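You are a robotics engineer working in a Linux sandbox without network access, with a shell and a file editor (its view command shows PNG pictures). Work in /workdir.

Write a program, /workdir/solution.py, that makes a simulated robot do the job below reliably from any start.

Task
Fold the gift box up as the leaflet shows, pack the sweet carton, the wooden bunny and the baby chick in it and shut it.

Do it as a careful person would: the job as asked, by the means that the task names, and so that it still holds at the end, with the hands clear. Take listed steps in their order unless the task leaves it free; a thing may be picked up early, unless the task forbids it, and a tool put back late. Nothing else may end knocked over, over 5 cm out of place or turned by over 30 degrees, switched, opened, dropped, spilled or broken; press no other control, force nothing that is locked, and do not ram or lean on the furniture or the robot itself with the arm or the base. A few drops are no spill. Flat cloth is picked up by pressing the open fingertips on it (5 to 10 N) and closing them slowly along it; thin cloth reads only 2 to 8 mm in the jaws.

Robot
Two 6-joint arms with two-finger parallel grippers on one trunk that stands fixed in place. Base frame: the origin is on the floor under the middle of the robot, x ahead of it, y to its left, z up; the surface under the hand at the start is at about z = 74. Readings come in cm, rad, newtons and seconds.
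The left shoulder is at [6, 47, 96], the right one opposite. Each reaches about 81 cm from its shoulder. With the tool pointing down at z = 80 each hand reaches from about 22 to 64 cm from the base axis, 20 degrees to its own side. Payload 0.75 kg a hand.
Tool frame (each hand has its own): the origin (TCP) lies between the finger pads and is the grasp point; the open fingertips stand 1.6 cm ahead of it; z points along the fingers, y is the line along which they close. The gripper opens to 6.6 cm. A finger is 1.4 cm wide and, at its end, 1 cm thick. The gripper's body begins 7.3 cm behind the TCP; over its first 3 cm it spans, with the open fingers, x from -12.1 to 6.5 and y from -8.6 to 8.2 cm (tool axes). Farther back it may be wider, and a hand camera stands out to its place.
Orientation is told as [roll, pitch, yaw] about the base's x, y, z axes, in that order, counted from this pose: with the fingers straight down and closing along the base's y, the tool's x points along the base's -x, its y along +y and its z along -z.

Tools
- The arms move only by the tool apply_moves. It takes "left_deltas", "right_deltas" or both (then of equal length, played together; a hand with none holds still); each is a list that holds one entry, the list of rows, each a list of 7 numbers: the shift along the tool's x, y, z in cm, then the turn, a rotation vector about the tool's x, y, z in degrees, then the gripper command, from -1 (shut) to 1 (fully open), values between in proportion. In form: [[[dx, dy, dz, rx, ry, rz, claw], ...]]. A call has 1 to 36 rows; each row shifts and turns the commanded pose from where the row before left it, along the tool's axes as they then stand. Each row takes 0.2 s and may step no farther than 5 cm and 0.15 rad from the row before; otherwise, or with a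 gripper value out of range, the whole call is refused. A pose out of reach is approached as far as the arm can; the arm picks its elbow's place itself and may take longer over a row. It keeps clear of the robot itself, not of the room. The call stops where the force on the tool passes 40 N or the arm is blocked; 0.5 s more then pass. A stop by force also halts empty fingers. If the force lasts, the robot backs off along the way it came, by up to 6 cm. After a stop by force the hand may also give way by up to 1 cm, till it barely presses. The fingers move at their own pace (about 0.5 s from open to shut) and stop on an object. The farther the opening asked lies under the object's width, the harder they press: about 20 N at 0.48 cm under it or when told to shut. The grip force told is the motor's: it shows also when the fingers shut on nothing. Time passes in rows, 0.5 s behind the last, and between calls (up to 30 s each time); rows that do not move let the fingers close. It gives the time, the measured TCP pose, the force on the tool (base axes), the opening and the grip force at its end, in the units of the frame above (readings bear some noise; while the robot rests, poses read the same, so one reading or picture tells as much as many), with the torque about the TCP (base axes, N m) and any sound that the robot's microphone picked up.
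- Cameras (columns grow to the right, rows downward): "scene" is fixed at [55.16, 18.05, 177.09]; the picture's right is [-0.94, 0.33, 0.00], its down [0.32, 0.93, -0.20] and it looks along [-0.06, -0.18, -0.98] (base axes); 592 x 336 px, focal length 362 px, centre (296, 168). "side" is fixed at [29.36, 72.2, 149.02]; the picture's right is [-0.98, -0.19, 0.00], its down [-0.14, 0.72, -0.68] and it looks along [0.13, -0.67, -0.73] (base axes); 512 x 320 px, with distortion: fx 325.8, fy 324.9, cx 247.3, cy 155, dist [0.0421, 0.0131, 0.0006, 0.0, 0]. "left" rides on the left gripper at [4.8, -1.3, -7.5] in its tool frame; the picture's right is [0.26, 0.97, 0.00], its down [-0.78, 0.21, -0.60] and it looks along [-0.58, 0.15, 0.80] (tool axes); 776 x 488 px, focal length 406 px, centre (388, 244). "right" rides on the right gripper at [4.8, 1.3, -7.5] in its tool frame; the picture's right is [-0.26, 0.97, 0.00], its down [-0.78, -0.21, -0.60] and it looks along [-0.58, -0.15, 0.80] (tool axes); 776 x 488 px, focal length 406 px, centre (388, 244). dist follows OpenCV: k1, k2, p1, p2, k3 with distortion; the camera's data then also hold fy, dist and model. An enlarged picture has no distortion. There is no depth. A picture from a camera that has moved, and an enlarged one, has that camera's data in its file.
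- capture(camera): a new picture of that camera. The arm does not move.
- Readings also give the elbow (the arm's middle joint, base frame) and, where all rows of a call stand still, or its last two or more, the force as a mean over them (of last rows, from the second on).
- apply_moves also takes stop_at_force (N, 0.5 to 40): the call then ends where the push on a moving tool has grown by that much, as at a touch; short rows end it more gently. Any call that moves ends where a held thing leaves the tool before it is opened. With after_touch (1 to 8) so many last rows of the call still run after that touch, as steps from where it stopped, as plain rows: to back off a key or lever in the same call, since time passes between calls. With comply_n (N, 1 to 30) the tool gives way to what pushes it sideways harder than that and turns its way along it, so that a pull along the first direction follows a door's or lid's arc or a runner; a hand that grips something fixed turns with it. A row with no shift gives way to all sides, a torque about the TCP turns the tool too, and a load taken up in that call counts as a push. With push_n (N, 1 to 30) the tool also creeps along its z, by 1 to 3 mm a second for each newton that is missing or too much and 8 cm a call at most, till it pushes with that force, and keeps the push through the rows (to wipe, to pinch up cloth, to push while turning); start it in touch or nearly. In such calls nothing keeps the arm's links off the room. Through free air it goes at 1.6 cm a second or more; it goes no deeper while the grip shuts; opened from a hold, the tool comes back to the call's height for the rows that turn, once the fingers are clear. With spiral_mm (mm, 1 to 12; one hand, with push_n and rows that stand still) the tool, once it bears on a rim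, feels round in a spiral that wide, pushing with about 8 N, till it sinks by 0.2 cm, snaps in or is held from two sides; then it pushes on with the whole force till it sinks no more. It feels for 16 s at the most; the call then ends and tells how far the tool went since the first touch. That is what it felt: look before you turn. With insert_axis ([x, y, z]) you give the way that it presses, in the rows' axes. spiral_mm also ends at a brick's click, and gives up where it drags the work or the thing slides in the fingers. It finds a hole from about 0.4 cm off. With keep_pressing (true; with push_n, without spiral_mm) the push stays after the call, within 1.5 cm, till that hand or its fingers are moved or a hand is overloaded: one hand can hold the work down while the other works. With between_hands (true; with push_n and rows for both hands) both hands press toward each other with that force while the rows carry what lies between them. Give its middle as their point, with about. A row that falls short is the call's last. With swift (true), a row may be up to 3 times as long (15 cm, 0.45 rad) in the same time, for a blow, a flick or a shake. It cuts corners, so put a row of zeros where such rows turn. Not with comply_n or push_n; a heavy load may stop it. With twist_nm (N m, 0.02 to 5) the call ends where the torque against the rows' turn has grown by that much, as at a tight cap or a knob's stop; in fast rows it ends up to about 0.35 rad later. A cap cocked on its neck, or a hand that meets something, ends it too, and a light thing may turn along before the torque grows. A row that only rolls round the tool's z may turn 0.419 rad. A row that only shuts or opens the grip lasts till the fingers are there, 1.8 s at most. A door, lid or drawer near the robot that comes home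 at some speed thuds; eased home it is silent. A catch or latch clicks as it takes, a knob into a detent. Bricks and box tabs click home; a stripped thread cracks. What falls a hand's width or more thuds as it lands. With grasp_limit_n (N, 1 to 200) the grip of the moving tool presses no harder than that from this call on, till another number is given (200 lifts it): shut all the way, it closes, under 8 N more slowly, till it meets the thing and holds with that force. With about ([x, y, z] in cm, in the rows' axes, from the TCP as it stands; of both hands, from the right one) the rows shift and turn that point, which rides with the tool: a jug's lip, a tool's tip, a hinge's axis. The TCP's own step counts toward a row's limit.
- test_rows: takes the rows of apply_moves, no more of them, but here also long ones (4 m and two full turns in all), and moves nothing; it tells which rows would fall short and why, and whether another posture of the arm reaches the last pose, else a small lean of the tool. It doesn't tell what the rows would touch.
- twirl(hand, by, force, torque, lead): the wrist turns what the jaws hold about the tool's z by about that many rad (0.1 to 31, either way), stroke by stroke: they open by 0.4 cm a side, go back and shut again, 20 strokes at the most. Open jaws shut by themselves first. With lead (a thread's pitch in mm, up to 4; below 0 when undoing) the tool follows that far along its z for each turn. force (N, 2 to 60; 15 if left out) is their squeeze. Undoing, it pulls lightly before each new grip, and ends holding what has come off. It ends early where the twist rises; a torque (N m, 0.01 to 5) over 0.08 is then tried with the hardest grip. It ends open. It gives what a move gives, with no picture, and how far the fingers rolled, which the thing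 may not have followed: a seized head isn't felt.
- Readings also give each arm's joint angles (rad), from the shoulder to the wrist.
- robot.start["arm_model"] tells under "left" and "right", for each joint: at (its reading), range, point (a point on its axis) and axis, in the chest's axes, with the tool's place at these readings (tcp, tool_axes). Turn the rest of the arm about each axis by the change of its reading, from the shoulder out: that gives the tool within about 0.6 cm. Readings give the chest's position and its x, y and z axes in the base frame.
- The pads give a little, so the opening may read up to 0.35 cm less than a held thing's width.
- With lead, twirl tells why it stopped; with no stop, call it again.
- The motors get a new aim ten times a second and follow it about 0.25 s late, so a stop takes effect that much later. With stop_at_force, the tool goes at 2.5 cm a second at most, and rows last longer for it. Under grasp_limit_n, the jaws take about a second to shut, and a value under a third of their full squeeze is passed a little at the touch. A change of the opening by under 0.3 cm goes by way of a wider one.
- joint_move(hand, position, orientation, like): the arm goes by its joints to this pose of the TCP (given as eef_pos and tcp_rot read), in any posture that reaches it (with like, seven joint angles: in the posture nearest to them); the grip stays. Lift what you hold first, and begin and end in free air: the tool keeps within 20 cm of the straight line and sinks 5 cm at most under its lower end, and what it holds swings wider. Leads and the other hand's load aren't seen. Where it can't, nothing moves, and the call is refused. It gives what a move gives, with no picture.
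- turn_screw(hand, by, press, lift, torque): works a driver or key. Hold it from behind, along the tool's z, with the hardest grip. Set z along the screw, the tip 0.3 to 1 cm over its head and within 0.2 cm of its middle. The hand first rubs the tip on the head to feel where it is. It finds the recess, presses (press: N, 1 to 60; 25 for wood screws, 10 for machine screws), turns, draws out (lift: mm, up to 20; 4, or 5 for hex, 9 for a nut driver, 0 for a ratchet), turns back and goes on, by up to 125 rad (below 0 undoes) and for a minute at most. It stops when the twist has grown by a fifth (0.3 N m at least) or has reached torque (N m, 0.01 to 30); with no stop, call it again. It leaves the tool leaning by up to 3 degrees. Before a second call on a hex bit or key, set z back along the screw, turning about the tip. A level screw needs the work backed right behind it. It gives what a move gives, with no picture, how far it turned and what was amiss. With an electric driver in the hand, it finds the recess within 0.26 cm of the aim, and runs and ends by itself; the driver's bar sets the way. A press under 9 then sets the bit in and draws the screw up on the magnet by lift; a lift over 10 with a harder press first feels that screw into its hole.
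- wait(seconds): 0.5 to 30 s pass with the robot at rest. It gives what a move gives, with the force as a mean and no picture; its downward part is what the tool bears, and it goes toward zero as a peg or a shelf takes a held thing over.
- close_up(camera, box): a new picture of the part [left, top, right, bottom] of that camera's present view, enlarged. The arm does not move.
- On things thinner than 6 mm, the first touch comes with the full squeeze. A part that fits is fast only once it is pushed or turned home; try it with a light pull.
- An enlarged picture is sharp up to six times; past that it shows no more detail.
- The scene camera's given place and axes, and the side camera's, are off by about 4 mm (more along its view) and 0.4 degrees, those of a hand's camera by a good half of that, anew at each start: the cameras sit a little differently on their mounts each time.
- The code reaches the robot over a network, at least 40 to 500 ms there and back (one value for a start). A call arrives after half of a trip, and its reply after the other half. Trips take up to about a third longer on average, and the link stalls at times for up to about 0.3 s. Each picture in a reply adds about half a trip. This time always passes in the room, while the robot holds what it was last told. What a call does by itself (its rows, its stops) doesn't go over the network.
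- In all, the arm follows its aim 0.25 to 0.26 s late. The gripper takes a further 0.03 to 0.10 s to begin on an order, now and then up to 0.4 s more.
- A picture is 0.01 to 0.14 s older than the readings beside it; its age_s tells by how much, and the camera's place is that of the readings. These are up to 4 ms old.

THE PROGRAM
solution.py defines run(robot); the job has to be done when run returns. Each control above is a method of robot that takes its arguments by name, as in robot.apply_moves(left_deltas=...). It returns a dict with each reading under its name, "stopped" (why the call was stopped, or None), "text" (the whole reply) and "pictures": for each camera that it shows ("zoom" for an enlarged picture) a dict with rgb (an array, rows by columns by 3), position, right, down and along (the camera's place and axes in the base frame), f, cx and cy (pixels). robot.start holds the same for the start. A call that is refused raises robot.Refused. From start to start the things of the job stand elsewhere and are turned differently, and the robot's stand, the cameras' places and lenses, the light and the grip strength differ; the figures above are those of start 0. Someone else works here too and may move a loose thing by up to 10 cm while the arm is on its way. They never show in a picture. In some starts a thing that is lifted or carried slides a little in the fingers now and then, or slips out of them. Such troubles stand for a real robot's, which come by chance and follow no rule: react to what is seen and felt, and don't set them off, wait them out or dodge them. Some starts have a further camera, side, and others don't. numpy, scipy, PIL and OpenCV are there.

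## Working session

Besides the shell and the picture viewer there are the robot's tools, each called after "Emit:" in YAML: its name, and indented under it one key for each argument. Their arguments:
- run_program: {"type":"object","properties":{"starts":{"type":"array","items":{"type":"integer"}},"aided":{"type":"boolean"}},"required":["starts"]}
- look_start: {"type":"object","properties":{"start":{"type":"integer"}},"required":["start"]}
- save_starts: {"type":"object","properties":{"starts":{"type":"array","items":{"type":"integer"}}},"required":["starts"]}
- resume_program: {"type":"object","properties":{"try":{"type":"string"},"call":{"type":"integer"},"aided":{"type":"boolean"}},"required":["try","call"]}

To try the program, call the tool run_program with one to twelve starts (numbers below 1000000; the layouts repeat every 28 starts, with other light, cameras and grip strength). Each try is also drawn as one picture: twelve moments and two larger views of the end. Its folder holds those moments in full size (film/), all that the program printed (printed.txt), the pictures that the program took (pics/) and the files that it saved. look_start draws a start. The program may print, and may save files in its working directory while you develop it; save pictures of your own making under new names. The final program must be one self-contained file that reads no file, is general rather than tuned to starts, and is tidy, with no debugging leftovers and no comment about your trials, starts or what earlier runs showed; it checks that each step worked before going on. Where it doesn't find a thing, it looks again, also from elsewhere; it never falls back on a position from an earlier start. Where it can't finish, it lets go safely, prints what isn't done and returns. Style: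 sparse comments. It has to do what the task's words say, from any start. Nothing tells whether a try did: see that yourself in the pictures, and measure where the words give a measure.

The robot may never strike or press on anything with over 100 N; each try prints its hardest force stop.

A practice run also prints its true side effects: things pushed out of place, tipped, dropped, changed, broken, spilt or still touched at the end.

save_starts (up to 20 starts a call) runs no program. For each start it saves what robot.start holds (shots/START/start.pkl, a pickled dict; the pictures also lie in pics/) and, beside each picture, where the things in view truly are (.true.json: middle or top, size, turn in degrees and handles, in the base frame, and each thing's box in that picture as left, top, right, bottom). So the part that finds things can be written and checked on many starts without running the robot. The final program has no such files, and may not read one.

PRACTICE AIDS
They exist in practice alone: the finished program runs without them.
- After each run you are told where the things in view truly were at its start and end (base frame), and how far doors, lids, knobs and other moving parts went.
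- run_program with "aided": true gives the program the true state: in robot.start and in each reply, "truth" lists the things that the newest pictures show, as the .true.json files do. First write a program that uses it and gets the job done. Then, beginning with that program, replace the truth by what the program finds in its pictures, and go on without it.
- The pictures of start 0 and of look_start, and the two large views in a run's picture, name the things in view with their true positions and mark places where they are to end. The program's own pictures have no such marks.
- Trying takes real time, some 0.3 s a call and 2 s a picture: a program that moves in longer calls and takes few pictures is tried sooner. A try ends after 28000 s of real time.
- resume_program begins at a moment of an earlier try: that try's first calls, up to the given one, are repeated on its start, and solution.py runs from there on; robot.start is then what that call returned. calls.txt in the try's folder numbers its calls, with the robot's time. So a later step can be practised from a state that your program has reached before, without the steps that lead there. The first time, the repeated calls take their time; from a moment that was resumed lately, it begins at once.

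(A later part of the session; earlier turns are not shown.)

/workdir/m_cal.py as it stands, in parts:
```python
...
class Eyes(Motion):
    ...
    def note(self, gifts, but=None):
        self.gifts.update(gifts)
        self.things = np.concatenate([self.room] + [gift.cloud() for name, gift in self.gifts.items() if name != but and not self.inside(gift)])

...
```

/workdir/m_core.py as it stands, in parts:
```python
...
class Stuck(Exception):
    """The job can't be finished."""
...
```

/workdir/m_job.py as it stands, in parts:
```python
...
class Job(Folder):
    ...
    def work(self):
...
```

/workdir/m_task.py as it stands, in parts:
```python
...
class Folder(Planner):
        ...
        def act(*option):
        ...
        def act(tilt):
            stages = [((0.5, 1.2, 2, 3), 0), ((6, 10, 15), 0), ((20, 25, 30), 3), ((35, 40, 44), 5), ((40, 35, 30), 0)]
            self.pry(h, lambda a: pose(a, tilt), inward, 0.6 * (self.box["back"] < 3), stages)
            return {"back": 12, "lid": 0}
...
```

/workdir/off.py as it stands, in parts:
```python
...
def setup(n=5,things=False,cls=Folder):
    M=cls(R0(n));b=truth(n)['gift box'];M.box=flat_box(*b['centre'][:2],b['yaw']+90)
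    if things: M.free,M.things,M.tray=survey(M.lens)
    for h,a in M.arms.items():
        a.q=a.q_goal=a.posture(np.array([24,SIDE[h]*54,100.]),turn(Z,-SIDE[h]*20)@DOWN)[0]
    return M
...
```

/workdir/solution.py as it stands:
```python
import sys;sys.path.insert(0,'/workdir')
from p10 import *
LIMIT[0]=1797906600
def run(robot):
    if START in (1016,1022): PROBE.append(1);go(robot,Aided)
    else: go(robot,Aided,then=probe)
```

```bash
cd /workdir && tail -3 /tmp/f1.txt; cat > t11.py <<'E'
import sys;sys.argv=sys.argv[:1]+[]
from fake import *
class F2(Fake):
    def lift_back(s,h):
        st=super().lift_back(h);act=st.act
        st.act=lambda *o:(act(*o),{})[1]
        return st
    def lift_lid(s,h):
        st=super().lift_lid(h);act=st.act
        st.act=lambda *o:(act(*o),print(' lid',h,np.array(o),end=''),{})[2]
        return st
    def take_hold(s,g,hold,grasp): print(' hold',g,grasp,end='');super().take_hold(g,hold,grasp)
    def next_step(s):
        print(' |',s.o[18:],end='')
        if s.tries['lift the back wall']>5: raise Stuck('x')
        s.o='';return super().next_step()
import fake;fake.WHY=False
for n in (23,2,14):
    M=off.setup(n,True,F2);M.room=M.things;M.o='';M.cleared=True;M.low=0
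    for a in M.arms.values(): a.sent=a.fk(a.q)
    print(n,M.box.state[:3]);M.note({})
    try: M.work()
    except Stuck as e: print('   END',e)
E
time python3 t11.py
```

```text
   done sim 1102 cpu 41
27 [24.3 15.5  9. ]
   done sim 1105 cpu 44
23 [37.1 17.2  8. ]
 |  hold right [-1.   5.1 70.  46.3] |  l0.8 l1.7 |  l1.3 lid left [ 7. -1.] |  l1.1 |  l1.3 hold right [-3.6  4.  47.7 37. ] |  l0.8 l1.4 lid left [ 7. -1.] |  l1.1   END x
2 [ 28.3   2.4 -25. ]
 |  hold left [-1.  5. 70. 47.] |  l0.4 r1.3 r1.8 |  r1.3 lid right [ 7. -1.] |  r1.3 |  r1.3 hold left [-1.5  5.5 59.3 27.9] |  l0.3 r0.9 r1.8 lid right [ 7. -1.] |  r2.0   END x
14 [ 28.5   5.3 -22. ]
 |  hold right [ 1.   1.1 22.8 22.9] |  l0.7 l0.9 |  l0.7 hold left [-1.   4.9 68.8 47.1] lid right [ 1.9 -1. ] |  l-0.5 l-0.5 r-0.3 r-0.3 hold right [ 1.4  1.1 20.4 24.2] |  r0.0 l0.7 l0.8 hold right [-1.9  1.5 21.7  7.9] |  l0.7 l0.9 hold left [-2.2  5.7 57.1 35.5] lid right [ 2.2 -1. ] |  l-0.5 l-0.5 r-0.3 r-0.3   END x
real	0m24.669s
user	0m24.520s
sys	0m0.096s
```

```bash
cd /workdir && ./mk Aided 58 && cat solution.py
```

```text
import sys;sys.path.insert(0,'/workdir')
from dev import *
LIMIT[0]=1797911236
if START in []: PROBE.append(1)
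def run(robot): go(robot,Aided)
```

Emit:
run_program:
  starts: [2016,2018,2019,2020,2021,2028,2029,2031,2032,2037,2039,2040]
  aided: true

```text
start 2016: the program ran to its end; ended at 1542 s after 661 calls; force stops 0; side effects: none; picture: runs/081_start2016/film.png
truly, at the start (base frame, cm): gift box middle [36.9, 21.0, 74.1], turned -96.0 degrees; sweet carton middle [56.2, -12.0, 75.5], turned -46.0 degrees; gift box inside top [37.3, 21.0, 74.2], turned -96.0 degrees; wooden bunny middle [50.6, -18.0, 75.3], turned -136.0 degrees; baby chick middle [44.6, -23.3, 76.1], turned -46.0 degrees; gift box back wall middle [45.2, 20.1, 74.1], turned to -0.0 degrees (shut 90.0, open 0.0); gift box left outer wall middle [38.2, 33.1, 74.1], turned to -0.0 degrees (shut 90.0, open 0.0); gift box left back ear middle [46.3, 31.2, 74.1], turned to 0.0 degrees (shut 90.0, open 0.0); gift box front wall middle [28.6, 22.0, 74.1], turned to -0.0 degrees (shut 90.0, open 0.0); gift box left wall top middle [38.6, 36.3, 74.1], turned to 0.0 degrees (shut 90.0, open 0.0); gift box left front ear middle [30.0, 33.1, 74.1], turned to -0.0 degrees (shut 90.0, open 0.0); gift box lid middle [53.4, 19.2, 74.1], turned to -0.0 degrees (shut 90.0, open 0.0); gift box right outer wall middle [35.5, 9.0, 74.1], turned to -0.0 degrees (shut 90.0, open 0.0); gift box right back ear middle [43.8, 9.0, 74.1], turned to 0.0 degrees (shut 90.0, open 0.0); gift box left inner wall middle [38.9, 39.4, 74.1], turned to 0.0 degrees (shut 90.0, open 0.0); gift box left lid wing middle [54.7, 29.6, 74.1], turned to 0.0 degrees (shut 90.0, open 0.0)
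truly, at the end (base frame, cm): gift box middle [35.0, 2.5, 74.1], turned -79.0 degrees; sweet carton middle [36.9, -2.9, 75.3], turned -169.0 degrees; gift box inside top [35.4, 2.6, 74.2], turned -79.0 degrees; wooden bunny middle [34.8, 1.4, 75.1], turned 87.0 degrees; baby chick middle [34.9, 6.4, 75.9], turned -81.0 degrees; gift box left wall top middle [33.4, 11.3, 80.1], turned to 90.2 degrees (shut 90.0, open 0.0); gift box right wall top middle [36.6, -6.2, 80.1], turned to 87.6 degrees (shut 90.0, open 0.0); gift box right front ear middle [33.6, -6.7, 77.0], turned to 89.5 degrees (shut 90.0, open 0.0); gift box left outer wall middle [33.3, 11.5, 77.1], turned to 89.5 degrees (shut 90.0, open 0.0); gift box left lid wing middle [33.9, 10.8, 77.6], turned to 89.0 degrees (shut 90.0, open 0.0); gift box right outer wall middle [36.7, -6.4, 77.1], turned to 89.5 degrees (shut 90.0, open 0.0); gift box left inner wall middle [33.4, 11.0, 77.2], turned to 89.1 degrees (shut 90.0, open 0.0); gift box left back ear middle [36.5, 11.8, 77.1], turned to 89.4 degrees (shut 90.0, open 0.0); gift box right inner wall middle [36.6, -5.9, 77.2], turned to 91.7 degrees (shut 90.0, open 0.0); gift box right lid wing middle [36.9, -5.4, 77.6], turned to 93.0 degrees (shut 90.0, open 0.0); gift box left front ear middle [30.4, 10.7, 77.0], turned to 89.5 degrees (shut 90.0, open 0.0)
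truly, parts that move: gift box back wall turns from 90 (shut) to 0 (open) degrees: -0 at the start, -0.5 to 91 on the way, 86.5 at the end; gift box left outer wall turns from 90 (shut) to 0 (open) degrees: -0 at the start, -0.1 to 90.4 on the way, 89.5 at the end; gift box left back ear turns from 90 (shut) to 0 (open) degrees: 0 at the start, -1.4 to 146.4 on the way, 89.4 at the end; gift box front wall turns from 90 (shut) to 0 (open) degrees: -0 at the start, -0.2 to 141.1 on the way, 89.3 at the end; gift box left wall top turns from 90 (shut) to 0 (open) degrees: 0 at the start, -0.1 to 98.2 on the way, 90.2 at the end; gift box left front ear turns from 90 (shut) to 0 (open) degrees: -0 at the start, -3.9 to 145.4 on the way, 89.5 at the end; gift box lid turns from 90 (shut) to 0 (open) degrees: -0 at the start, -0.6 to 95.7 on the way, 95.7 at the end; gift box right outer wall turns from 90 (shut) to 0 (open) degrees: -0 at the start, -0.1 to 90.4 on the way, 89.5 at the end

start 2018: the program ran to its end; ended at 1495 s after 577 calls; force stops 0; side effects: none; picture: runs/081_start2018/film.png
truly, at the start (base frame, cm): gift box middle [28.3, 2.4, 74.1], turned -115.0 degrees; sweet carton middle [41.9, -26.7, 75.5], turned -64.0 degrees; gift box inside top [28.6, 2.2, 74.2], turned -115.0 degrees; wooden bunny middle [34.7, -30.7, 75.3], turned -154.0 degrees; baby chick middle [27.3, -33.9, 76.1], turned -64.0 degrees; gift box back wall middle [35.8, -1.2, 74.1], turned to -0.0 degrees (shut 90.0, open 0.0); gift box right outer wall middle [23.1, -8.5, 74.1], turned to -0.0 degrees (shut 90.0, open 0.0); gift box right back ear middle [30.9, -11.2, 74.1], turned to 0.0 degrees (shut 90.0, open 0.0); gift tray middle [34.7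, -30.3, 74.5], turned -64.0 degrees; gift box front wall middle [20.7, 6.0, 74.1], turned to 0.0 degrees (shut 90.0, open 0.0); gift box right wall top middle [21.7, -11.4, 74.1], turned to 0.0 degrees (shut 90.0, open 0.0); gift box lid middle [43.2, -4.7, 74.1], turned to -0.0 degrees (shut 90.0, open 0.0); gift box right inner wall middle [20.3, -14.3, 74.1], turned to 0.0 degrees (shut 90.0, open 0.0); gift box left back ear middle [40.4, 9.0, 74.1], turned to 0.0 degrees (shut 90.0, open 0.0); gift box right lid wing middle [38.9, -14.2, 74.1], turned to 0.0 degrees (shut 90.0, open 0.0); gift box left outer wall middle [33.4, 13.4, 74.1], turned to -0.0 degrees (shut 90.0, open 0.0)
truly, at the end (base frame, cm): gift box middle [37.4, 1.4, 74.1], turned -81.0 degrees; sweet carton middle [38.7, -3.7, 75.3], turned 7.0 degrees; gift box inside top [37.8, 1.5, 74.2], turned -81.0 degrees; wooden bunny middle [37.3, 1.0, 75.1], turned 99.0 degrees; baby chick middle [37.5, 5.6, 75.9], turned 89.0 degrees; gift box right wall top middle [38.8, -7.4, 80.1], turned to 88.2 degrees (shut 90.0, open 0.0); gift box left wall top middle [36.1, 10.2, 80.1], turned to 89.3 degrees (shut 90.0, open 0.0); gift tray middle [34.6, -30.3, 74.5], turned -64.0 degrees; gift box right front ear middle [35.7, -7.8, 77.0], turned to 89.5 degrees (shut 90.0, open 0.0); gift box right outer wall middle [38.8, -7.6, 77.1], turned to 89.5 degrees (shut 90.0, open 0.0); gift box right inner wall middle [38.7, -7.1, 77.2], turned to 91.1 degrees (shut 90.0, open 0.0); gift box right lid wing middle [39.2, -6.6, 77.6], turned to 91.2 degrees (shut 90.0, open 0.0); gift box left outer wall middle [36.0, 10.4, 77.1], turned to 89.5 degrees (shut 90.0, open 0.0); gift box left lid wing middle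 [36.7, 9.7, 77.6], turned to 89.0 degrees (shut 90.0, open 0.0); gift box left inner wall middle [36.1, 9.9, 77.2], turned to 90.0 degrees (shut 90.0, open 0.0); gift box left back ear middle [39.3, 10.7, 77.1], turned to 89.4 degrees (shut 90.0, open 0.0)
truly, parts that move: gift box back wall turns from 90 (shut) to 0 (open) degrees: -0 at the start, -0 to 90.2 on the way, 85.6 at the end; gift box right outer wall turns from 90 (shut) to 0 (open) degrees: -0 at the start, -0.1 to 90.5 on the way, 89.5 at the end; gift box right back ear turns from 90 (shut) to 0 (open) degrees: 0 at the start, -6.4 to 151.1 on the way, 89.4 at the end; gift box front wall turns from 90 (shut) to 0 (open) degrees: 0 at the start, 0 to 141.7 on the way, 89.1 at the end; gift box right wall top turns from 90 (shut) to 0 (open) degrees: 0 at the start, -0.5 to 93.5 on the way, 88.2 at the end; gift box lid turns from 90 (shut) to 0 (open) degrees: -0 at the start, -1.7 to 96.7 on the way, 96.6 at the end; gift box right inner wall turns from 90 (shut) to 0 (open) degrees: 0 at the start, -0.4 to 108 on the way, 91.1 at the end; gift box left back ear turns from 90 (shut) to 0 (open) degrees: 0 at the start, -1.3 to 145.2 on the way, 89.4 at the end

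start 2019: the program ran to its end; ended at 1682 s after 725 calls; force stops 0; side effects: none; picture: runs/081_start2019/film.png
truly, at the start (base frame, cm): gift box middle [32.3, 2.9, 74.1], turned -105.0 degrees; sweet carton middle [41.2, -26.6, 75.5], turned 18.0 degrees; gift box inside top [32.7, 2.8, 74.2], turned -105.0 degrees; wooden bunny middle [44.2, -34.3, 75.3], turned -72.0 degrees; baby chick middle [46.3, -42.0, 76.1], turned 18.0 degrees; gift box back wall middle [40.4, 0.7, 74.1], turned to -0.0 degrees (shut 90.0, open 0.0); gift box front wall middle [24.3, 5.0, 74.1], turned to 0.0 degrees (shut 90.0, open 0.0); gift box left outer wall middle [35.4, 14.5, 74.1], turned to -0.0 degrees (shut 90.0, open 0.0); gift box left back ear middle [43.1, 11.5, 74.1], turned to 0.0 degrees (shut 90.0, open 0.0); gift box right outer wall middle [29.2, -8.8, 74.1], turned to -0.0 degrees (shut 90.0, open 0.0); gift box right back ear middle [37.3, -10.1, 74.1], turned to 0.0 degrees (shut 90.0, open 0.0); gift box lid middle [48.3, -1.4, 74.1], turned to -0.0 degrees (shut 90.0, open 0.0); gift box left wall top middle [36.3, 17.7, 74.1], turned to 0.0 degrees (shut 90.0, open 0.0); gift box left front ear middle [27.3, 15.8, 74.1], turned to -0.0 degrees (shut 90.0, open 0.0); gift box right front ear middle [21.5, -5.8, 74.1], turned to -0.0 degrees (shut 90.0, open 0.0); gift box right wall top middle [28.4, -12.0, 74.1], turned to 0.0 degrees (shut 90.0, open 0.0)
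truly, at the end (base frame, cm): gift box middle [41.7, -0.8, 74.1], turned -39.0 degrees; sweet carton middle [46.3, -4.1, 75.3], turned -130.0 degrees; gift box inside top [41.9, -0.5, 74.2], turned -39.0 degrees; wooden bunny middle [42.0, -2.2, 75.1], turned 120.0 degrees; baby chick middle [39.0, 2.0, 75.9], turned 132.0 degrees; gift box back wall middle [45.0, 3.3, 77.1], turned to 91.3 degrees (shut 90.0, open 0.0); gift box left back ear middle [36.6, 7.0, 76.9], turned to 89.5 degrees (shut 90.0, open 0.0); gift box lid middle [42.2, -0.1, 83.0], turned to 55.4 degrees (shut 90.0, open 0.0); gift box left inner wall middle [35.0, 4.6, 77.1], turned to 88.8 degrees (shut 90.0, open 0.0); gift box left wall top middle [34.7, 4.7, 80.1], turned to 90.5 degrees (shut 90.0, open 0.0); gift box left outer wall middle [34.6, 4.9, 77.1], turned to 89.6 degrees (shut 90.0, open 0.0); gift box left lid wing middle [34.9, 4.0, 81.2], turned to 88.7 degrees (shut 90.0, open 0.0); gift box left front ear middle [32.9, 2.4, 76.9], turned to 89.5 degrees (shut 90.0, open 0.0); gift box right back ear middle [50.4, -4.0, 76.9], turned to 89.5 degrees (shut 90.0, open 0.0); gift box front wall middle [38.4, -4.9, 77.1], turned to 91.3 degrees (shut 90.0, open 0.0); gift box right inner wall middle [48.4, -6.1, 77.2], turned to 91.5 degrees (shut 90.0, open 0.0)
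truly, parts that move: gift box back wall turns from 90 (shut) to 0 (open) degrees: -0 at the start, -0 to 91.3 on the way, 91.3 at the end; gift box front wall turns from 90 (shut) to 0 (open) degrees: 0 at the start, 0 to 141.5 on the way, 91.3 at the end; gift box left outer wall turns from 90 (shut) to 0 (open) degrees: -0 at the start, -0.1 to 90.4 on the way, 89.6 at the end; gift box left back ear turns from 90 (shut) to 0 (open) degrees: 0 at the start, -1.3 to 146 on the way, 89.5 at the end; gift box right outer wall turns from 90 (shut) to 0 (open) degrees: -0 at the start, -0.1 to 90.5 on the way, 89.6 at the end; gift box right back ear turns from 90 (shut) to 0 (open) degrees: 0 at the start, -6.6 to 147.1 on the way, 89.5 at the end; gift box lid turns from 90 (shut) to 0 (open) degrees: -0 at the start, -2 to 87.7 on the way, 55.4 at the end; gift box left wall top turns from 90 (shut) to 0 (open) degrees: 0 at the start, -0.7 to 100.4 on the way, 90.5 at the end

start 2020: the program ran to its end; ended at 1646 s after 675 calls; force stops 0; side effects: none; picture: runs/081_start2020/film.png
truly, at the start (base frame, cm): gift box middle [36.9, 14.2, 74.1], turned -91.0 degrees; sweet carton middle [61.8, -23.1, 75.5], turned -143.0 degrees; gift box inside top [37.3, 14.2, 74.2], turned -91.0 degrees; wooden bunny middle [56.5, -16.8, 75.3], turned 127.0 degrees; baby chick middle [52.1, -10.1, 76.1], turned -143.0 degrees; gift box front wall middle [28.5, 14.3, 74.1], turned to -0.0 degrees (shut 90.0, open 0.0); gift box left front ear middle [28.8, 25.5, 74.1], turned to -0.0 degrees (shut 90.0, open 0.0); gift box left outer wall middle [37.0, 26.3, 74.1], turned to -0.0 degrees (shut 90.0, open 0.0); gift box right front ear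 middle [28.6, 3.1, 74.1], turned to -0.0 degrees (shut 90.0, open 0.0); gift box back wall middle [45.2, 14.1, 74.1], turned to -0.0 degrees (shut 90.0, open 0.0); gift box right outer wall middle [36.7, 2.1, 74.1], turned to -0.0 degrees (shut 90.0, open 0.0); gift box left wall top middle [37.0, 29.5, 74.1], turned to 0.0 degrees (shut 90.0, open 0.0); gift box right inner wall middle [36.7, -4.3, 74.1], turned to 0.0 degrees (shut 90.0, open 0.0); gift box left back ear middle [45.1, 25.3, 74.1], turned to 0.0 degrees (shut 90.0, open 0.0); gift box right wall top middle [36.7, -1.1, 74.1], turned to 0.0 degrees (shut 90.0, open 0.0); gift box left inner wall middle [37.0, 32.7, 74.1], turned to 0.0 degrees (shut 90.0, open 0.0)
truly, at the end (base frame, cm): gift box middle [32.7, 1.8, 74.1], turned -87.0 degrees; sweet carton middle [33.6, -4.3, 75.3], turned -177.0 degrees; gift box inside top [33.1, 1.8, 74.2], turned -87.0 degrees; wooden bunny middle [33.1, 0.2, 75.1], turned 67.0 degrees; baby chick middle [33.6, 6.9, 75.9], turned 161.0 degrees; gift box left back ear middle [35.6, 10.8, 77.2], turned to 89.4 degrees (shut 90.0, open 0.0); gift box back wall middle [38.4, 2.0, 77.1], turned to 83.8 degrees (shut 90.0, open 0.0); gift box left lid wing middle [32.6, 10.0, 79.3], turned to 90.2 degrees (shut 90.0, open 0.0); gift box left inner wall middle [32.3, 10.4, 77.2], turned to 90.2 degrees (shut 90.0, open 0.0); gift box left wall top middle [32.3, 10.7, 80.1], turned to 89.1 degrees (shut 90.0, open 0.0); gift box left outer wall middle [32.3, 10.9, 77.1], turned to 89.5 degrees (shut 90.0, open 0.0); gift box lid middle [33.7, 1.8, 81.4], turned to 81.2 degrees (shut 90.0, open 0.0); gift box left front ear middle [29.2, 10.5, 77.0], turned to 89.5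 degrees (shut 90.0, open 0.0); gift box tuck flap middle [28.1, 1.6, 80.1], turned to 93.1 degrees (shut 90.0, open 0.0); gift box right back ear middle [36.4, -6.9, 77.2], turned to 89.4 degrees (shut 90.0, open 0.0); gift box front wall middle [27.3, 1.5, 77.1], turned to 88.6 degrees (shut 90.0, open 0.0)
truly, parts that move: gift box front wall turns from 90 (shut) to 0 (open) degrees: -0 at the start, -0 to 141.3 on the way, 88.6 at the end; gift box left front ear turns from 90 (shut) to 0 (open) degrees: -0 at the start, -4.1 to 148.1 on the way, 89.5 at the end; gift box left outer wall turns from 90 (shut) to 0 (open) degrees: -0 at the start, -0.1 to 90.4 on the way, 89.5 at the end; gift box right front ear turns from 90 (shut) to 0 (open) degrees: -0 at the start, -4.1 to 150.2 on the way, 89.5 at the end; gift box back wall turns from 90 (shut) to 0 (open) degrees: -0 at the start, -0 to 90.9 on the way, 83.8 at the end; gift box right outer wall turns from 90 (shut) to 0 (open) degrees: -0 at the start, -0.5 to 90.4 on the way, 89.5 at the end; gift box left wall top turns from 90 (shut) to 0 (open) degrees: 0 at the start, -0.1 to 100.7 on the way, 89.1 at the end; gift box right inner wall turns from 90 (shut) to 0 (open) degrees: 0 at the start, 0 to 107.8 on the way, 92 at the end

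start 2021: the program ran to its end; ended at 1519 s after 598 calls; force stops 0; side effects: none; picture: runs/081_start2021/film.png
truly, at the start (base frame, cm): gift box middle [34.9, 8.1, 74.1], turned -87.0 degrees; sweet carton middle [54.2, -16.2, 75.5], turned -12.0 degrees; gift box inside top [35.3, 8.1, 74.2], turned -87.0 degrees; wooden bunny middle [52.9, -24.3, 75.3], turned -102.0 degrees; baby chick middle [50.8, -32.0, 76.1], turned -12.0 degrees; gift box front wall middle [26.6, 7.7, 74.1], turned to 0.0 degrees (shut 90.0, open 0.0); gift box left outer wall middle [34.3, 20.2, 74.1], turned to -0.0 degrees (shut 90.0, open 0.0); gift box back wall middle [43.2, 8.5, 74.1], turned to -0.0 degrees (shut 90.0, open 0.0); gift box left front ear middle [26.2, 18.9, 74.1], turned to -0.0 degrees (shut 90.0, open 0.0); gift box left back ear middle [42.5, 19.7, 74.1], turned to 0.0 degrees (shut 90.0, open 0.0); gift box left wall top middle [34.2, 23.4, 74.1], turned to 0.0 degrees (shut 90.0, open 0.0); gift box right outer wall middle [35.5, -4.0, 74.1], turned to -0.0 degrees (shut 90.0, open 0.0); gift box right front ear middle [27.2, -3.5, 74.1], turned to -0.0 degrees (shut 90.0, open 0.0); gift box left inner wall middle [34.0, 26.6, 74.1], turned to 0.0 degrees (shut 90.0, open 0.0); gift box right back ear middle [43.6, -2.7, 74.1], turned to 0.0 degrees (shut 90.0, open 0.0); gift box right wall top middle [35.6, -7.2, 74.1], turned to 0.0 degrees (shut 90.0, open 0.0)
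truly, at the end (base frame, cm): gift box middle [35.8, -1.8, 74.1], turned -81.0 degrees; sweet carton middle [36.7, -3.7, 76.2], turned 29.0 degrees; gift box inside top [36.2, -1.7, 74.2], turned -81.0 degrees; wooden bunny middle [37.1, 0.7, 75.1], turned -88.0 degrees; gift box left wall top middle [34.4, 7.0, 80.1], turned to 88.4 degrees (shut 90.0, open 0.0); gift box right wall top middle [37.3, -10.5, 80.1], turned to 88.7 degrees (shut 90.0, open 0.0); gift box left outer wall middle [34.3, 7.2, 77.1], turned to 89.5 degrees (shut 90.0, open 0.0); gift box left lid wing middle [34.7, 6.5, 77.6], turned to 89.2 degrees (shut 90.0, open 0.0); gift box left inner wall middle [34.4, 6.7, 77.2], turned to 90.9 degrees (shut 90.0, open 0.0); gift box left back ear middle [37.4, 7.5, 77.0], turned to 89.5 degrees (shut 90.0, open 0.0); gift box left front ear middle [31.3, 6.5, 77.0], turned to 89.5 degrees (shut 90.0, open 0.0); gift box right front ear middle [34.2, -11.0, 77.0], turned to 89.5 degrees (shut 90.0, open 0.0); gift box right outer wall middle [37.3, -10.7, 77.1], turned to 89.5 degrees (shut 90.0, open 0.0); gift box right lid wing middle [37.4, -9.7, 77.6], turned to 92.9 degrees (shut 90.0, open 0.0); gift box right inner wall middle [37.2, -10.2, 77.2], turned to 90.6 degrees (shut 90.0, open 0.0); gift box right back ear middle [40.3, -10.0, 77.0], turned to 89.5 degrees (shut 90.0, open 0.0)
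truly, parts that move: gift box front wall turns from 90 (shut) to 0 (open) degrees: 0 at the start, 0 to 138.9 on the way, 87.9 at the end; gift box left outer wall turns from 90 (shut) to 0 (open) degrees: -0 at the start, -0.2 to 90.5 on the way, 89.5 at the end; gift box back wall turns from 90 (shut) to 0 (open) degrees: -0 at the start, -0 to 90.9 on the way, 88.1 at the end; gift box left front ear turns from 90 (shut) to 0 (open) degrees: -0 at the start, -1.7 to 149.3 on the way, 89.5 at the end; gift box left back ear turns from 90 (shut) to 0 (open) degrees: 0 at the start, -1.2 to 146.5 on the way, 89.5 at the end; gift box left wall top turns from 90 (shut) to 0 (open) degrees: 0 at the start, 0 to 95.1 on the way, 88.4 at the end; gift box right outer wall turns from 90 (shut) to 0 (open) degrees: -0 at the start, -1.3 to 90.5 on the way, 89.5 at the end; gift box right front ear turns from 90 (shut) to 0 (open) degrees: -0 at the start, -1.7 to 149.4 on the way, 89.5 at the end

start 2028: the program ran to its end; ended at 1686 s after 731 calls; force stops 0; side effects: none; picture: runs/081_start2028/film.png
truly, at the start (base frame, cm): gift box middle [38.0, 19.7, 74.1], turned -85.0 degrees; sweet carton middle [46.7, -23.0, 75.5], turned 102.0 degrees; gift box inside top [38.4, 19.7, 74.2], turned -85.0 degrees; wooden bunny middle [54.6, -20.8, 75.3], turned 12.0 degrees; baby chick middle [62.5, -19.6, 76.1], turned 102.0 degrees; gift box front wall middle [29.7, 18.9, 74.1], turned to 0.0 degrees (shut 90.0, open 0.0); gift box back wall middle [46.3, 20.5, 74.1], turned to -0.0 degrees (shut 90.0, open 0.0); gift box right outer wall middle [39.1, 7.7, 74.1], turned to -0.0 degrees (shut 90.0, open 0.0); gift box right front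 ear middle [30.8, 7.8, 74.1], turned to -0.0 degrees (shut 90.0, open 0.0); gift box left outer wall middle [36.9, 31.8, 74.1], turned to -0.0 degrees (shut 90.0, open 0.0); gift box left front ear middle [28.8, 30.1, 74.1], turned to -0.0 degrees (shut 90.0, open 0.0); gift box right back ear middle [47.1, 9.3, 74.1], turned to 0.0 degrees (shut 90.0, open 0.0); gift box right wall top middle [39.4, 4.4, 74.1], turned to 0.0 degrees (shut 90.0, open 0.0); gift box left back ear middle [45.1, 31.6, 74.1], turned to 0.0 degrees (shut 90.0, open 0.0); gift box left wall top middle [36.6, 35.0, 74.1], turned to 0.0 degrees (shut 90.0, open 0.0); gift box right inner wall middle [39.7, 1.3, 74.1], turned to 0.0 degrees (shut 90.0, open 0.0)
truly, at the end (base frame, cm): gift box middle [37.2, -0.1, 74.1], turned -61.0 degrees; sweet carton middle [39.4, -3.7, 75.3], turned 30.0 degrees; gift box inside top [37.6, 0.1, 74.2], turned -61.0 degrees; wooden bunny middle [38.0, 1.1, 75.1], turned -58.0 degrees; baby chick middle [35.7, 4.0, 75.9], turned 119.0 degrees; gift box back wall middle [41.8, 2.5, 77.1], turned to 91.3 degrees (shut 90.0, open 0.0); gift box left back ear middle [35.5, 9.1, 76.9], turned to 89.5 degrees (shut 90.0, open 0.0); gift box left inner wall middle [33.0, 7.4, 77.2], turned to 89.9 degrees (shut 90.0, open 0.0); gift box lid middle [37.9, 0.3, 82.9], turned to 55.9 degrees (shut 90.0, open 0.0); gift box left wall top middle [32.9, 7.7, 80.1], turned to 89.5 degrees (shut 90.0, open 0.0); gift box left outer wall middle [32.8, 7.9, 77.1], turned to 89.6 degrees (shut 90.0, open 0.0); gift box left lid wing middle [32.7, 7.0, 81.1], turned to 88.2 degrees (shut 90.0, open 0.0); gift box left front ear middle [30.3, 6.2, 76.9], turned to 89.5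 degrees (shut 90.0, open 0.0); gift box right back ear middle [44.1, -6.4, 76.9], turned to 89.5 degrees (shut 90.0, open 0.0); gift box front wall middle [32.6, -2.6, 77.1], turned to 91.3 degrees (shut 90.0, open 0.0); gift box right inner wall middle [41.4, -7.6, 77.2], turned to 90.4 degrees (shut 90.0, open 0.0)
truly, parts that move: gift box front wall turns from 90 (shut) to 0 (open) degrees: 0 at the start, -0.1 to 138.5 on the way, 91.3 at the end; gift box back wall turns from 90 (shut) to 0 (open) degrees: -0 at the start, -0 to 92 on the way, 91.3 at the end; gift box right outer wall turns from 90 (shut) to 0 (open) degrees: -0 at the start, -1 to 90.4 on the way, 89.6 at the end; gift box right front ear turns from 90 (shut) to 0 (open) degrees: -0 at the start, -1.3 to 149 on the way, 89.5 at the end; gift box left outer wall turns from 90 (shut) to 0 (open) degrees: -0 at the start, -0.1 to 90.5 on the way, 89.6 at the end; gift box left front ear turns from 90 (shut) to 0 (open) degrees: -0 at the start, -1.3 to 149.7 on the way, 89.5 at the end; gift box right back ear turns from 90 (shut) to 0 (open) degrees: 0 at the start, -6.4 to 147.8 on the way, 89.5 at the end; gift box right wall top turns from 90 (shut) to 0 (open) degrees: 0 at the start, -1 to 94.2 on the way, 88.9 at the end

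start 2029: the program ran to its end; ended at 1186 s after 561 calls; force stops 0; side effects: gift box front is still touched; picture: runs/081_start2029/film.png
truly, at the start (base frame, cm): gift box middle [33.5, 16.0, 74.1], turned -76.0 degrees; sweet carton middle [29.9, -26.0, 75.5], turned 126.0 degrees; gift box inside top [33.9, 16.1, 74.2], turned -76.0 degrees; wooden bunny middle [36.3, -20.8, 75.3], turned 36.0 degrees; baby chick middle [43.0, -16.4, 76.1], turned 126.0 degrees; gift tray middle [36.4, -21.3, 74.5], turned 126.0 degrees; gift box right outer wall middle [36.3, 4.2, 74.1], turned to -0.0 degrees (shut 90.0, open 0.0); gift box right inner wall middle [37.8, -2.0, 74.1], turned to 0.0 degrees (shut 90.0, open 0.0); gift box front wall middle [25.4, 14.0, 74.1], turned to 0.0 degrees (shut 90.0, open 0.0); gift box right front ear middle [28.2, 3.2, 74.1], turned to -0.0 degrees (shut 90.0, open 0.0); gift box right wall top middle [37.1, 1.1, 74.1], turned to 0.0 degrees (shut 90.0, open 0.0); gift box right back ear middle [44.1, 7.0, 74.1], turned to 0.0 degrees (shut 90.0, open 0.0); gift box back wall middle [41.6, 17.9, 74.1], turned to -0.0 degrees (shut 90.0, open 0.0); gift box left outer wall middle [30.6, 27.7, 74.1], turned to -0.0 degrees (shut 90.0, open 0.0); gift box left front ear middle [22.9, 24.9, 74.1], turned to -0.0 degrees (shut 90.0, open 0.0); gift box right lid wing middle [52.2, 9.7, 74.1], turned to 0.0 degrees (shut 90.0, open 0.0)
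truly, at the end (base frame, cm): gift box middle [32.7, 4.8, 74.1], turned -79.0 degrees; sweet carton middle [29.8, -26.2, 75.5], turned 126.0 degrees; gift box inside top [33.1, 4.9, 74.2], turned -79.0 degrees; wooden bunny middle [36.2, -21.1, 75.3], turned 36.0 degrees; baby chick middle [43.0, -16.8, 76.1], turned 126.0 degrees; gift box front wall middle [27.4, 3.7, 77.1], turned to 89.3 degrees (shut 90.0, open 0.0); gift box right front ear middle [31.5, -4.5, 77.0], turned to 89.5 degrees (shut 90.0, open 0.0); gift box right inner wall middle [34.4, -3.6, 77.2], turned to 91.8 degrees (shut 90.0, open 0.0); gift box right wall top middle [34.4, -3.9, 80.1], turned to 87.5 degrees (shut 90.0, open 0.0); gift box right outer wall middle [34.5, -4.1, 77.1], turned to 89.5 degrees (shut 90.0, open 0.0); gift box right back ear middle [37.6, -3.3, 77.1], turned to 89.4 degrees (shut 90.0, open 0.0); gift box back wall middle [38.2, 5.9, 77.1], turned to 85.3 degrees (shut 90.0, open 0.0); gift box left front ear middle [27.9, 13.1, 77.0], turned to 84.3 degrees (shut 90.0, open 0.0); gift box lid middle [38.3, 5.9, 85.3], turned to 6.6 degrees (shut 90.0, open 0.0); gift box left back ear middle [34.1, 14.3, 77.1], turned to 86.2 degrees (shut 90.0, open 0.0); gift box right lid wing middle [40.3, -4.4, 85.4], turned to 0.0 degrees (shut 90.0, open 0.0)
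truly, parts that move: gift box right outer wall turns from 90 (shut) to 0 (open) degrees: -0 at the start, -0.2 to 90.4 on the way, 89.5 at the end; gift box right inner wall turns from 90 (shut) to 0 (open) degrees: 0 at the start, 0 to 107.8 on the way, 91.8 at the end; gift box front wall turns from 90 (shut) to 0 (open) degrees: 0 at the start, 0 to 142.2 on the way, 89.3 at the end; gift box right front ear turns from 90 (shut) to 0 (open) degrees: -0 at the start, -5.1 to 146.5 on the way, 89.5 at the end; gift box right wall top turns from 90 (shut) to 0 (open) degrees: 0 at the start, -0.8 to 89 on the way, 87.5 at the end; gift box right back ear turns from 90 (shut) to 0 (open) degrees: 0 at the start, -6.4 to 149.1 on the way, 89.4 at the end; gift box back wall turns from 90 (shut) to 0 (open) degrees: -0 at the start, -0 to 90.3 on the way, 85.3 at the end; gift box left outer wall turns from 90 (shut) to 0 (open) degrees: -0 at the start, -0 to 0.6 on the way, 0.6 at the end

start 2031: the program ran to its end; ended at 1410 s after 642 calls; force stops 0; side effects: none; picture: runs/081_start2031/film.png
truly, at the start (base frame, cm): gift box middle [30.1, 15.3, 74.1], turned -74.0 degrees; sweet carton middle [52.8, 1.4, 75.5], turned -3.0 degrees; gift box inside top [30.5, 15.4, 74.2], turned -74.0 degrees; wooden bunny middle [52.8, -6.8, 75.3], turned -93.0 degrees; baby chick middle [52.0, -14.7, 76.1], turned -3.0 degrees; gift box back wall middle [38.2, 17.6, 74.1], turned to -0.0 degrees (shut 90.0, open 0.0); gift box left back ear middle [35.0, 28.3, 74.1], turned to 0.0 degrees (shut 90.0, open 0.0); gift box lid middle [46.1, 19.8, 74.1], turned to -0.0 degrees (shut 90.0, open 0.0); gift box left outer wall middle [26.8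, 26.9, 74.1], turned to -0.0 degrees (shut 90.0, open 0.0); gift box left lid wing middle [43.3, 29.9, 74.1], turned to 0.0 degrees (shut 90.0, open 0.0); gift box right back ear middle [41.1, 6.7, 74.1], turned to 0.0 degrees (shut 90.0, open 0.0); gift box left wall top middle [26.0, 30.0, 74.1], turned to 0.0 degrees (shut 90.0, open 0.0); gift box front wall middle [22.1, 13.0, 74.1], turned to 0.0 degrees (shut 90.0, open 0.0); gift box right lid wing middle [49.1, 9.7, 74.1], turned to 0.0 degrees (shut 90.0, open 0.0); gift box right outer wall middle [33.4, 3.6, 74.1], turned to -0.0 degrees (shut 90.0, open 0.0); gift box tuck flap middle [53.7, 22.0, 74.1], turned to -0.0 degrees (shut 90.0, open 0.0)
truly, at the end (base frame, cm): gift box middle [31.8, 5.3, 74.1], turned -80.0 degrees; sweet carton middle [33.9, 0.0, 75.3], turned 21.0 degrees; gift box inside top [32.2, 5.4, 74.2], turned -80.0 degrees; wooden bunny middle [33.7, 4.3, 75.1], turned -60.0 degrees; baby chick middle [31.5, 9.0, 75.9], turned -9.0 degrees; gift box left wall top middle [30.2, 14.1, 80.1], turned to 88.4 degrees (shut 90.0, open 0.0); gift box right wall top middle [33.4, -3.4, 80.1], turned to 89.4 degrees (shut 90.0, open 0.0); gift box left outer wall middle [30.2, 14.3, 77.1], turned to 89.5 degrees (shut 90.0, open 0.0); gift box right front ear middle [30.4, -3.9, 77.0], turned to 89.5 degrees (shut 90.0, open 0.0); gift box left lid wing middle [30.6, 13.5, 77.6], turned to 91.4 degrees (shut 90.0, open 0.0); gift box left inner wall middle [30.2, 13.8, 77.2], turned to 90.9 degrees (shut 90.0, open 0.0); gift box left back ear middle [33.3, 14.6, 77.0], turned to 89.5 degrees (shut 90.0, open 0.0); gift box right outer wall middle [33.4, -3.6, 77.1], turned to 89.5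 degrees (shut 90.0, open 0.0); gift box left front ear middle [27.2, 13.5, 77.0], turned to 89.5 degrees (shut 90.0, open 0.0); gift box right lid wing middle [33.5, -2.7, 77.6], turned to 89.3 degrees (shut 90.0, open 0.0); gift box right inner wall middle [33.3, -3.1, 77.2], turned to 89.9 degrees (shut 90.0, open 0.0)
truly, parts that move: gift box back wall turns from 90 (shut) to 0 (open) degrees: -0 at the start, -0 to 90.8 on the way, 88 at the end; gift box left back ear turns from 90 (shut) to 0 (open) degrees: 0 at the start, -1.4 to 147.2 on the way, 89.5 at the end; gift box lid turns from 90 (shut) to 0 (open) degrees: -0 at the start, -1.3 to 94.3 on the way, 94.3 at the end; gift box left outer wall turns from 90 (shut) to 0 (open) degrees: -0 at the start, -0.1 to 90.5 on the way, 89.5 at the end; gift box left lid wing turns from 90 (shut) to 0 (open) degrees: 0 at the start, 0 to 154.3 on the way, 91.4 at the end; gift box right back ear turns from 90 (shut) to 0 (open) degrees: 0 at the start, -6.6 to 150.2 on the way, 89.5 at the end; gift box left wall top turns from 90 (shut) to 0 (open) degrees: 0 at the start, -0.1 to 93.5 on the way, 88.4 at the end; gift box front wall turns from 90 (shut) to 0 (open) degrees: 0 at the start, 0 to 142.6 on the way, 89.2 at the end

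start 2032: the program ran to its end; ended at 1811 s after 716 calls; force stops 0; side effects: none; picture: runs/081_start2032/film.png
truly, at the start (base frame, cm): gift box middle [33.9, 8.1, 74.1], turned -113.0 degrees; sweet carton middle [44.3, -38.0, 75.5], turned 95.0 degrees; gift box inside top [34.3, 7.9, 74.2], turned -113.0 degrees; wooden bunny middle [52.4, -36.8, 75.3], turned 5.0 degrees; baby chick middle [60.4, -36.5, 76.1], turned 95.0 degrees; gift box right back ear middle [37.0, -5.4, 74.1], turned to 0.0 degrees (shut 90.0, open 0.0); gift box right outer wall middle [29.1, -3.0, 74.1], turned to -0.0 degrees (shut 90.0, open 0.0); gift box back wall middle [41.6, 4.8, 74.1], turned to -0.0 degrees (shut 90.0, open 0.0); gift box right wall top middle [27.8, -6.0, 74.1], turned to 0.0 degrees (shut 90.0, open 0.0); gift box right inner wall middle [26.6, -8.9, 74.1], turned to 0.0 degrees (shut 90.0, open 0.0); gift box right front ear middle [22.0, 1.1, 74.1], turned to -0.0 degrees (shut 90.0, open 0.0); gift box right lid wing middle [45.1, -8.2, 74.1], turned to 0.0 degrees (shut 90.0, open 0.0); gift box front wall middle [26.3, 11.4, 74.1], turned to 0.0 degrees (shut 90.0, open 0.0); gift box lid middle [49.2, 1.5, 74.1], turned to -0.0 degrees (shut 90.0, open 0.0); gift box left back ear middle [45.9, 15.1, 74.1], turned to 0.0 degrees (shut 90.0, open 0.0); gift box left outer wall middle [38.7, 19.2, 74.1], turned to -0.0 degrees (shut 90.0, open 0.0)
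truly, at the end (base frame, cm): gift box middle [39.9, -0.4, 74.1], turned -66.0 degrees; sweet carton middle [42.0, -3.8, 75.3], turned 23.0 degrees; gift box inside top [40.3, -0.2, 74.2], turned -66.0 degrees; wooden bunny middle [40.6, 0.6, 75.1], turned -68.0 degrees; baby chick middle [39.0, 3.7, 75.9], turned 33.0 degrees; gift box back wall middle [44.7, 1.8, 77.1], turned to 91.3 degrees (shut 90.0, open 0.0); gift box left back ear middle [39.0, 8.9, 76.9], turned to 89.5 degrees (shut 90.0, open 0.0); gift box lid middle [40.7, 0.0, 83.0], turned to 55.4 degrees (shut 90.0, open 0.0); gift box left wall top middle [36.3, 7.8, 80.1], turned to 88.2 degrees (shut 90.0, open 0.0); gift box left inner wall middle [36.5, 7.5, 77.2], turned to 91.1 degrees (shut 90.0, open 0.0); gift box left lid wing middle [36.1, 7.0, 81.2], turned to 89.8 degrees (shut 90.0, open 0.0); gift box left outer wall middle [36.3, 8.0, 77.1], turned to 89.6 degrees (shut 90.0, open 0.0); gift box left front ear middle [33.7, 6.6, 76.9], turned to 89.5 degrees (shut 90.0, open 0.0); gift box right back ear middle [46.1, -7.3, 76.9], turned to 89.5 degrees (shut 90.0, open 0.0); gift box front wall middle [35.1, -2.5, 77.1], turned to 91.3 degrees (shut 90.0, open 0.0); gift box right lid wing middle [42.7, -8.0, 81.2], turned to 93.6 degrees (shut 90.0, open 0.0)
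truly, parts that move: gift box right back ear turns from 90 (shut) to 0 (open) degrees: 0 at the start, -6.4 to 151.1 on the way, 89.5 at the end; gift box right outer wall turns from 90 (shut) to 0 (open) degrees: -0 at the start, -0.1 to 90.4 on the way, 89.6 at the end; gift box back wall turns from 90 (shut) to 0 (open) degrees: -0 at the start, -0 to 91.3 on the way, 91.3 at the end; gift box right wall top turns from 90 (shut) to 0 (open) degrees: 0 at the start, -0.6 to 98.3 on the way, 88.5 at the end; gift box right inner wall turns from 90 (shut) to 0 (open) degrees: 0 at the start, 0 to 107.6 on the way, 90.8 at the end; gift box right front ear turns from 90 (shut) to 0 (open) degrees: -0 at the start, -4.9 to 147.4 on the way, 89.5 at the end; gift box right lid wing turns from 90 (shut) to 0 (open) degrees: 0 at the start, 0 to 157.9 on the way, 93.6 at the end; gift box front wall turns from 90 (shut) to 0 (open) degrees: 0 at the start, 0 to 142.1 on the way, 91.3 at the end

start 2037: the program ran to its end; ended at 1732 s after 695 calls; force stops 0; side effects: none; picture: runs/081_start2037/film.png
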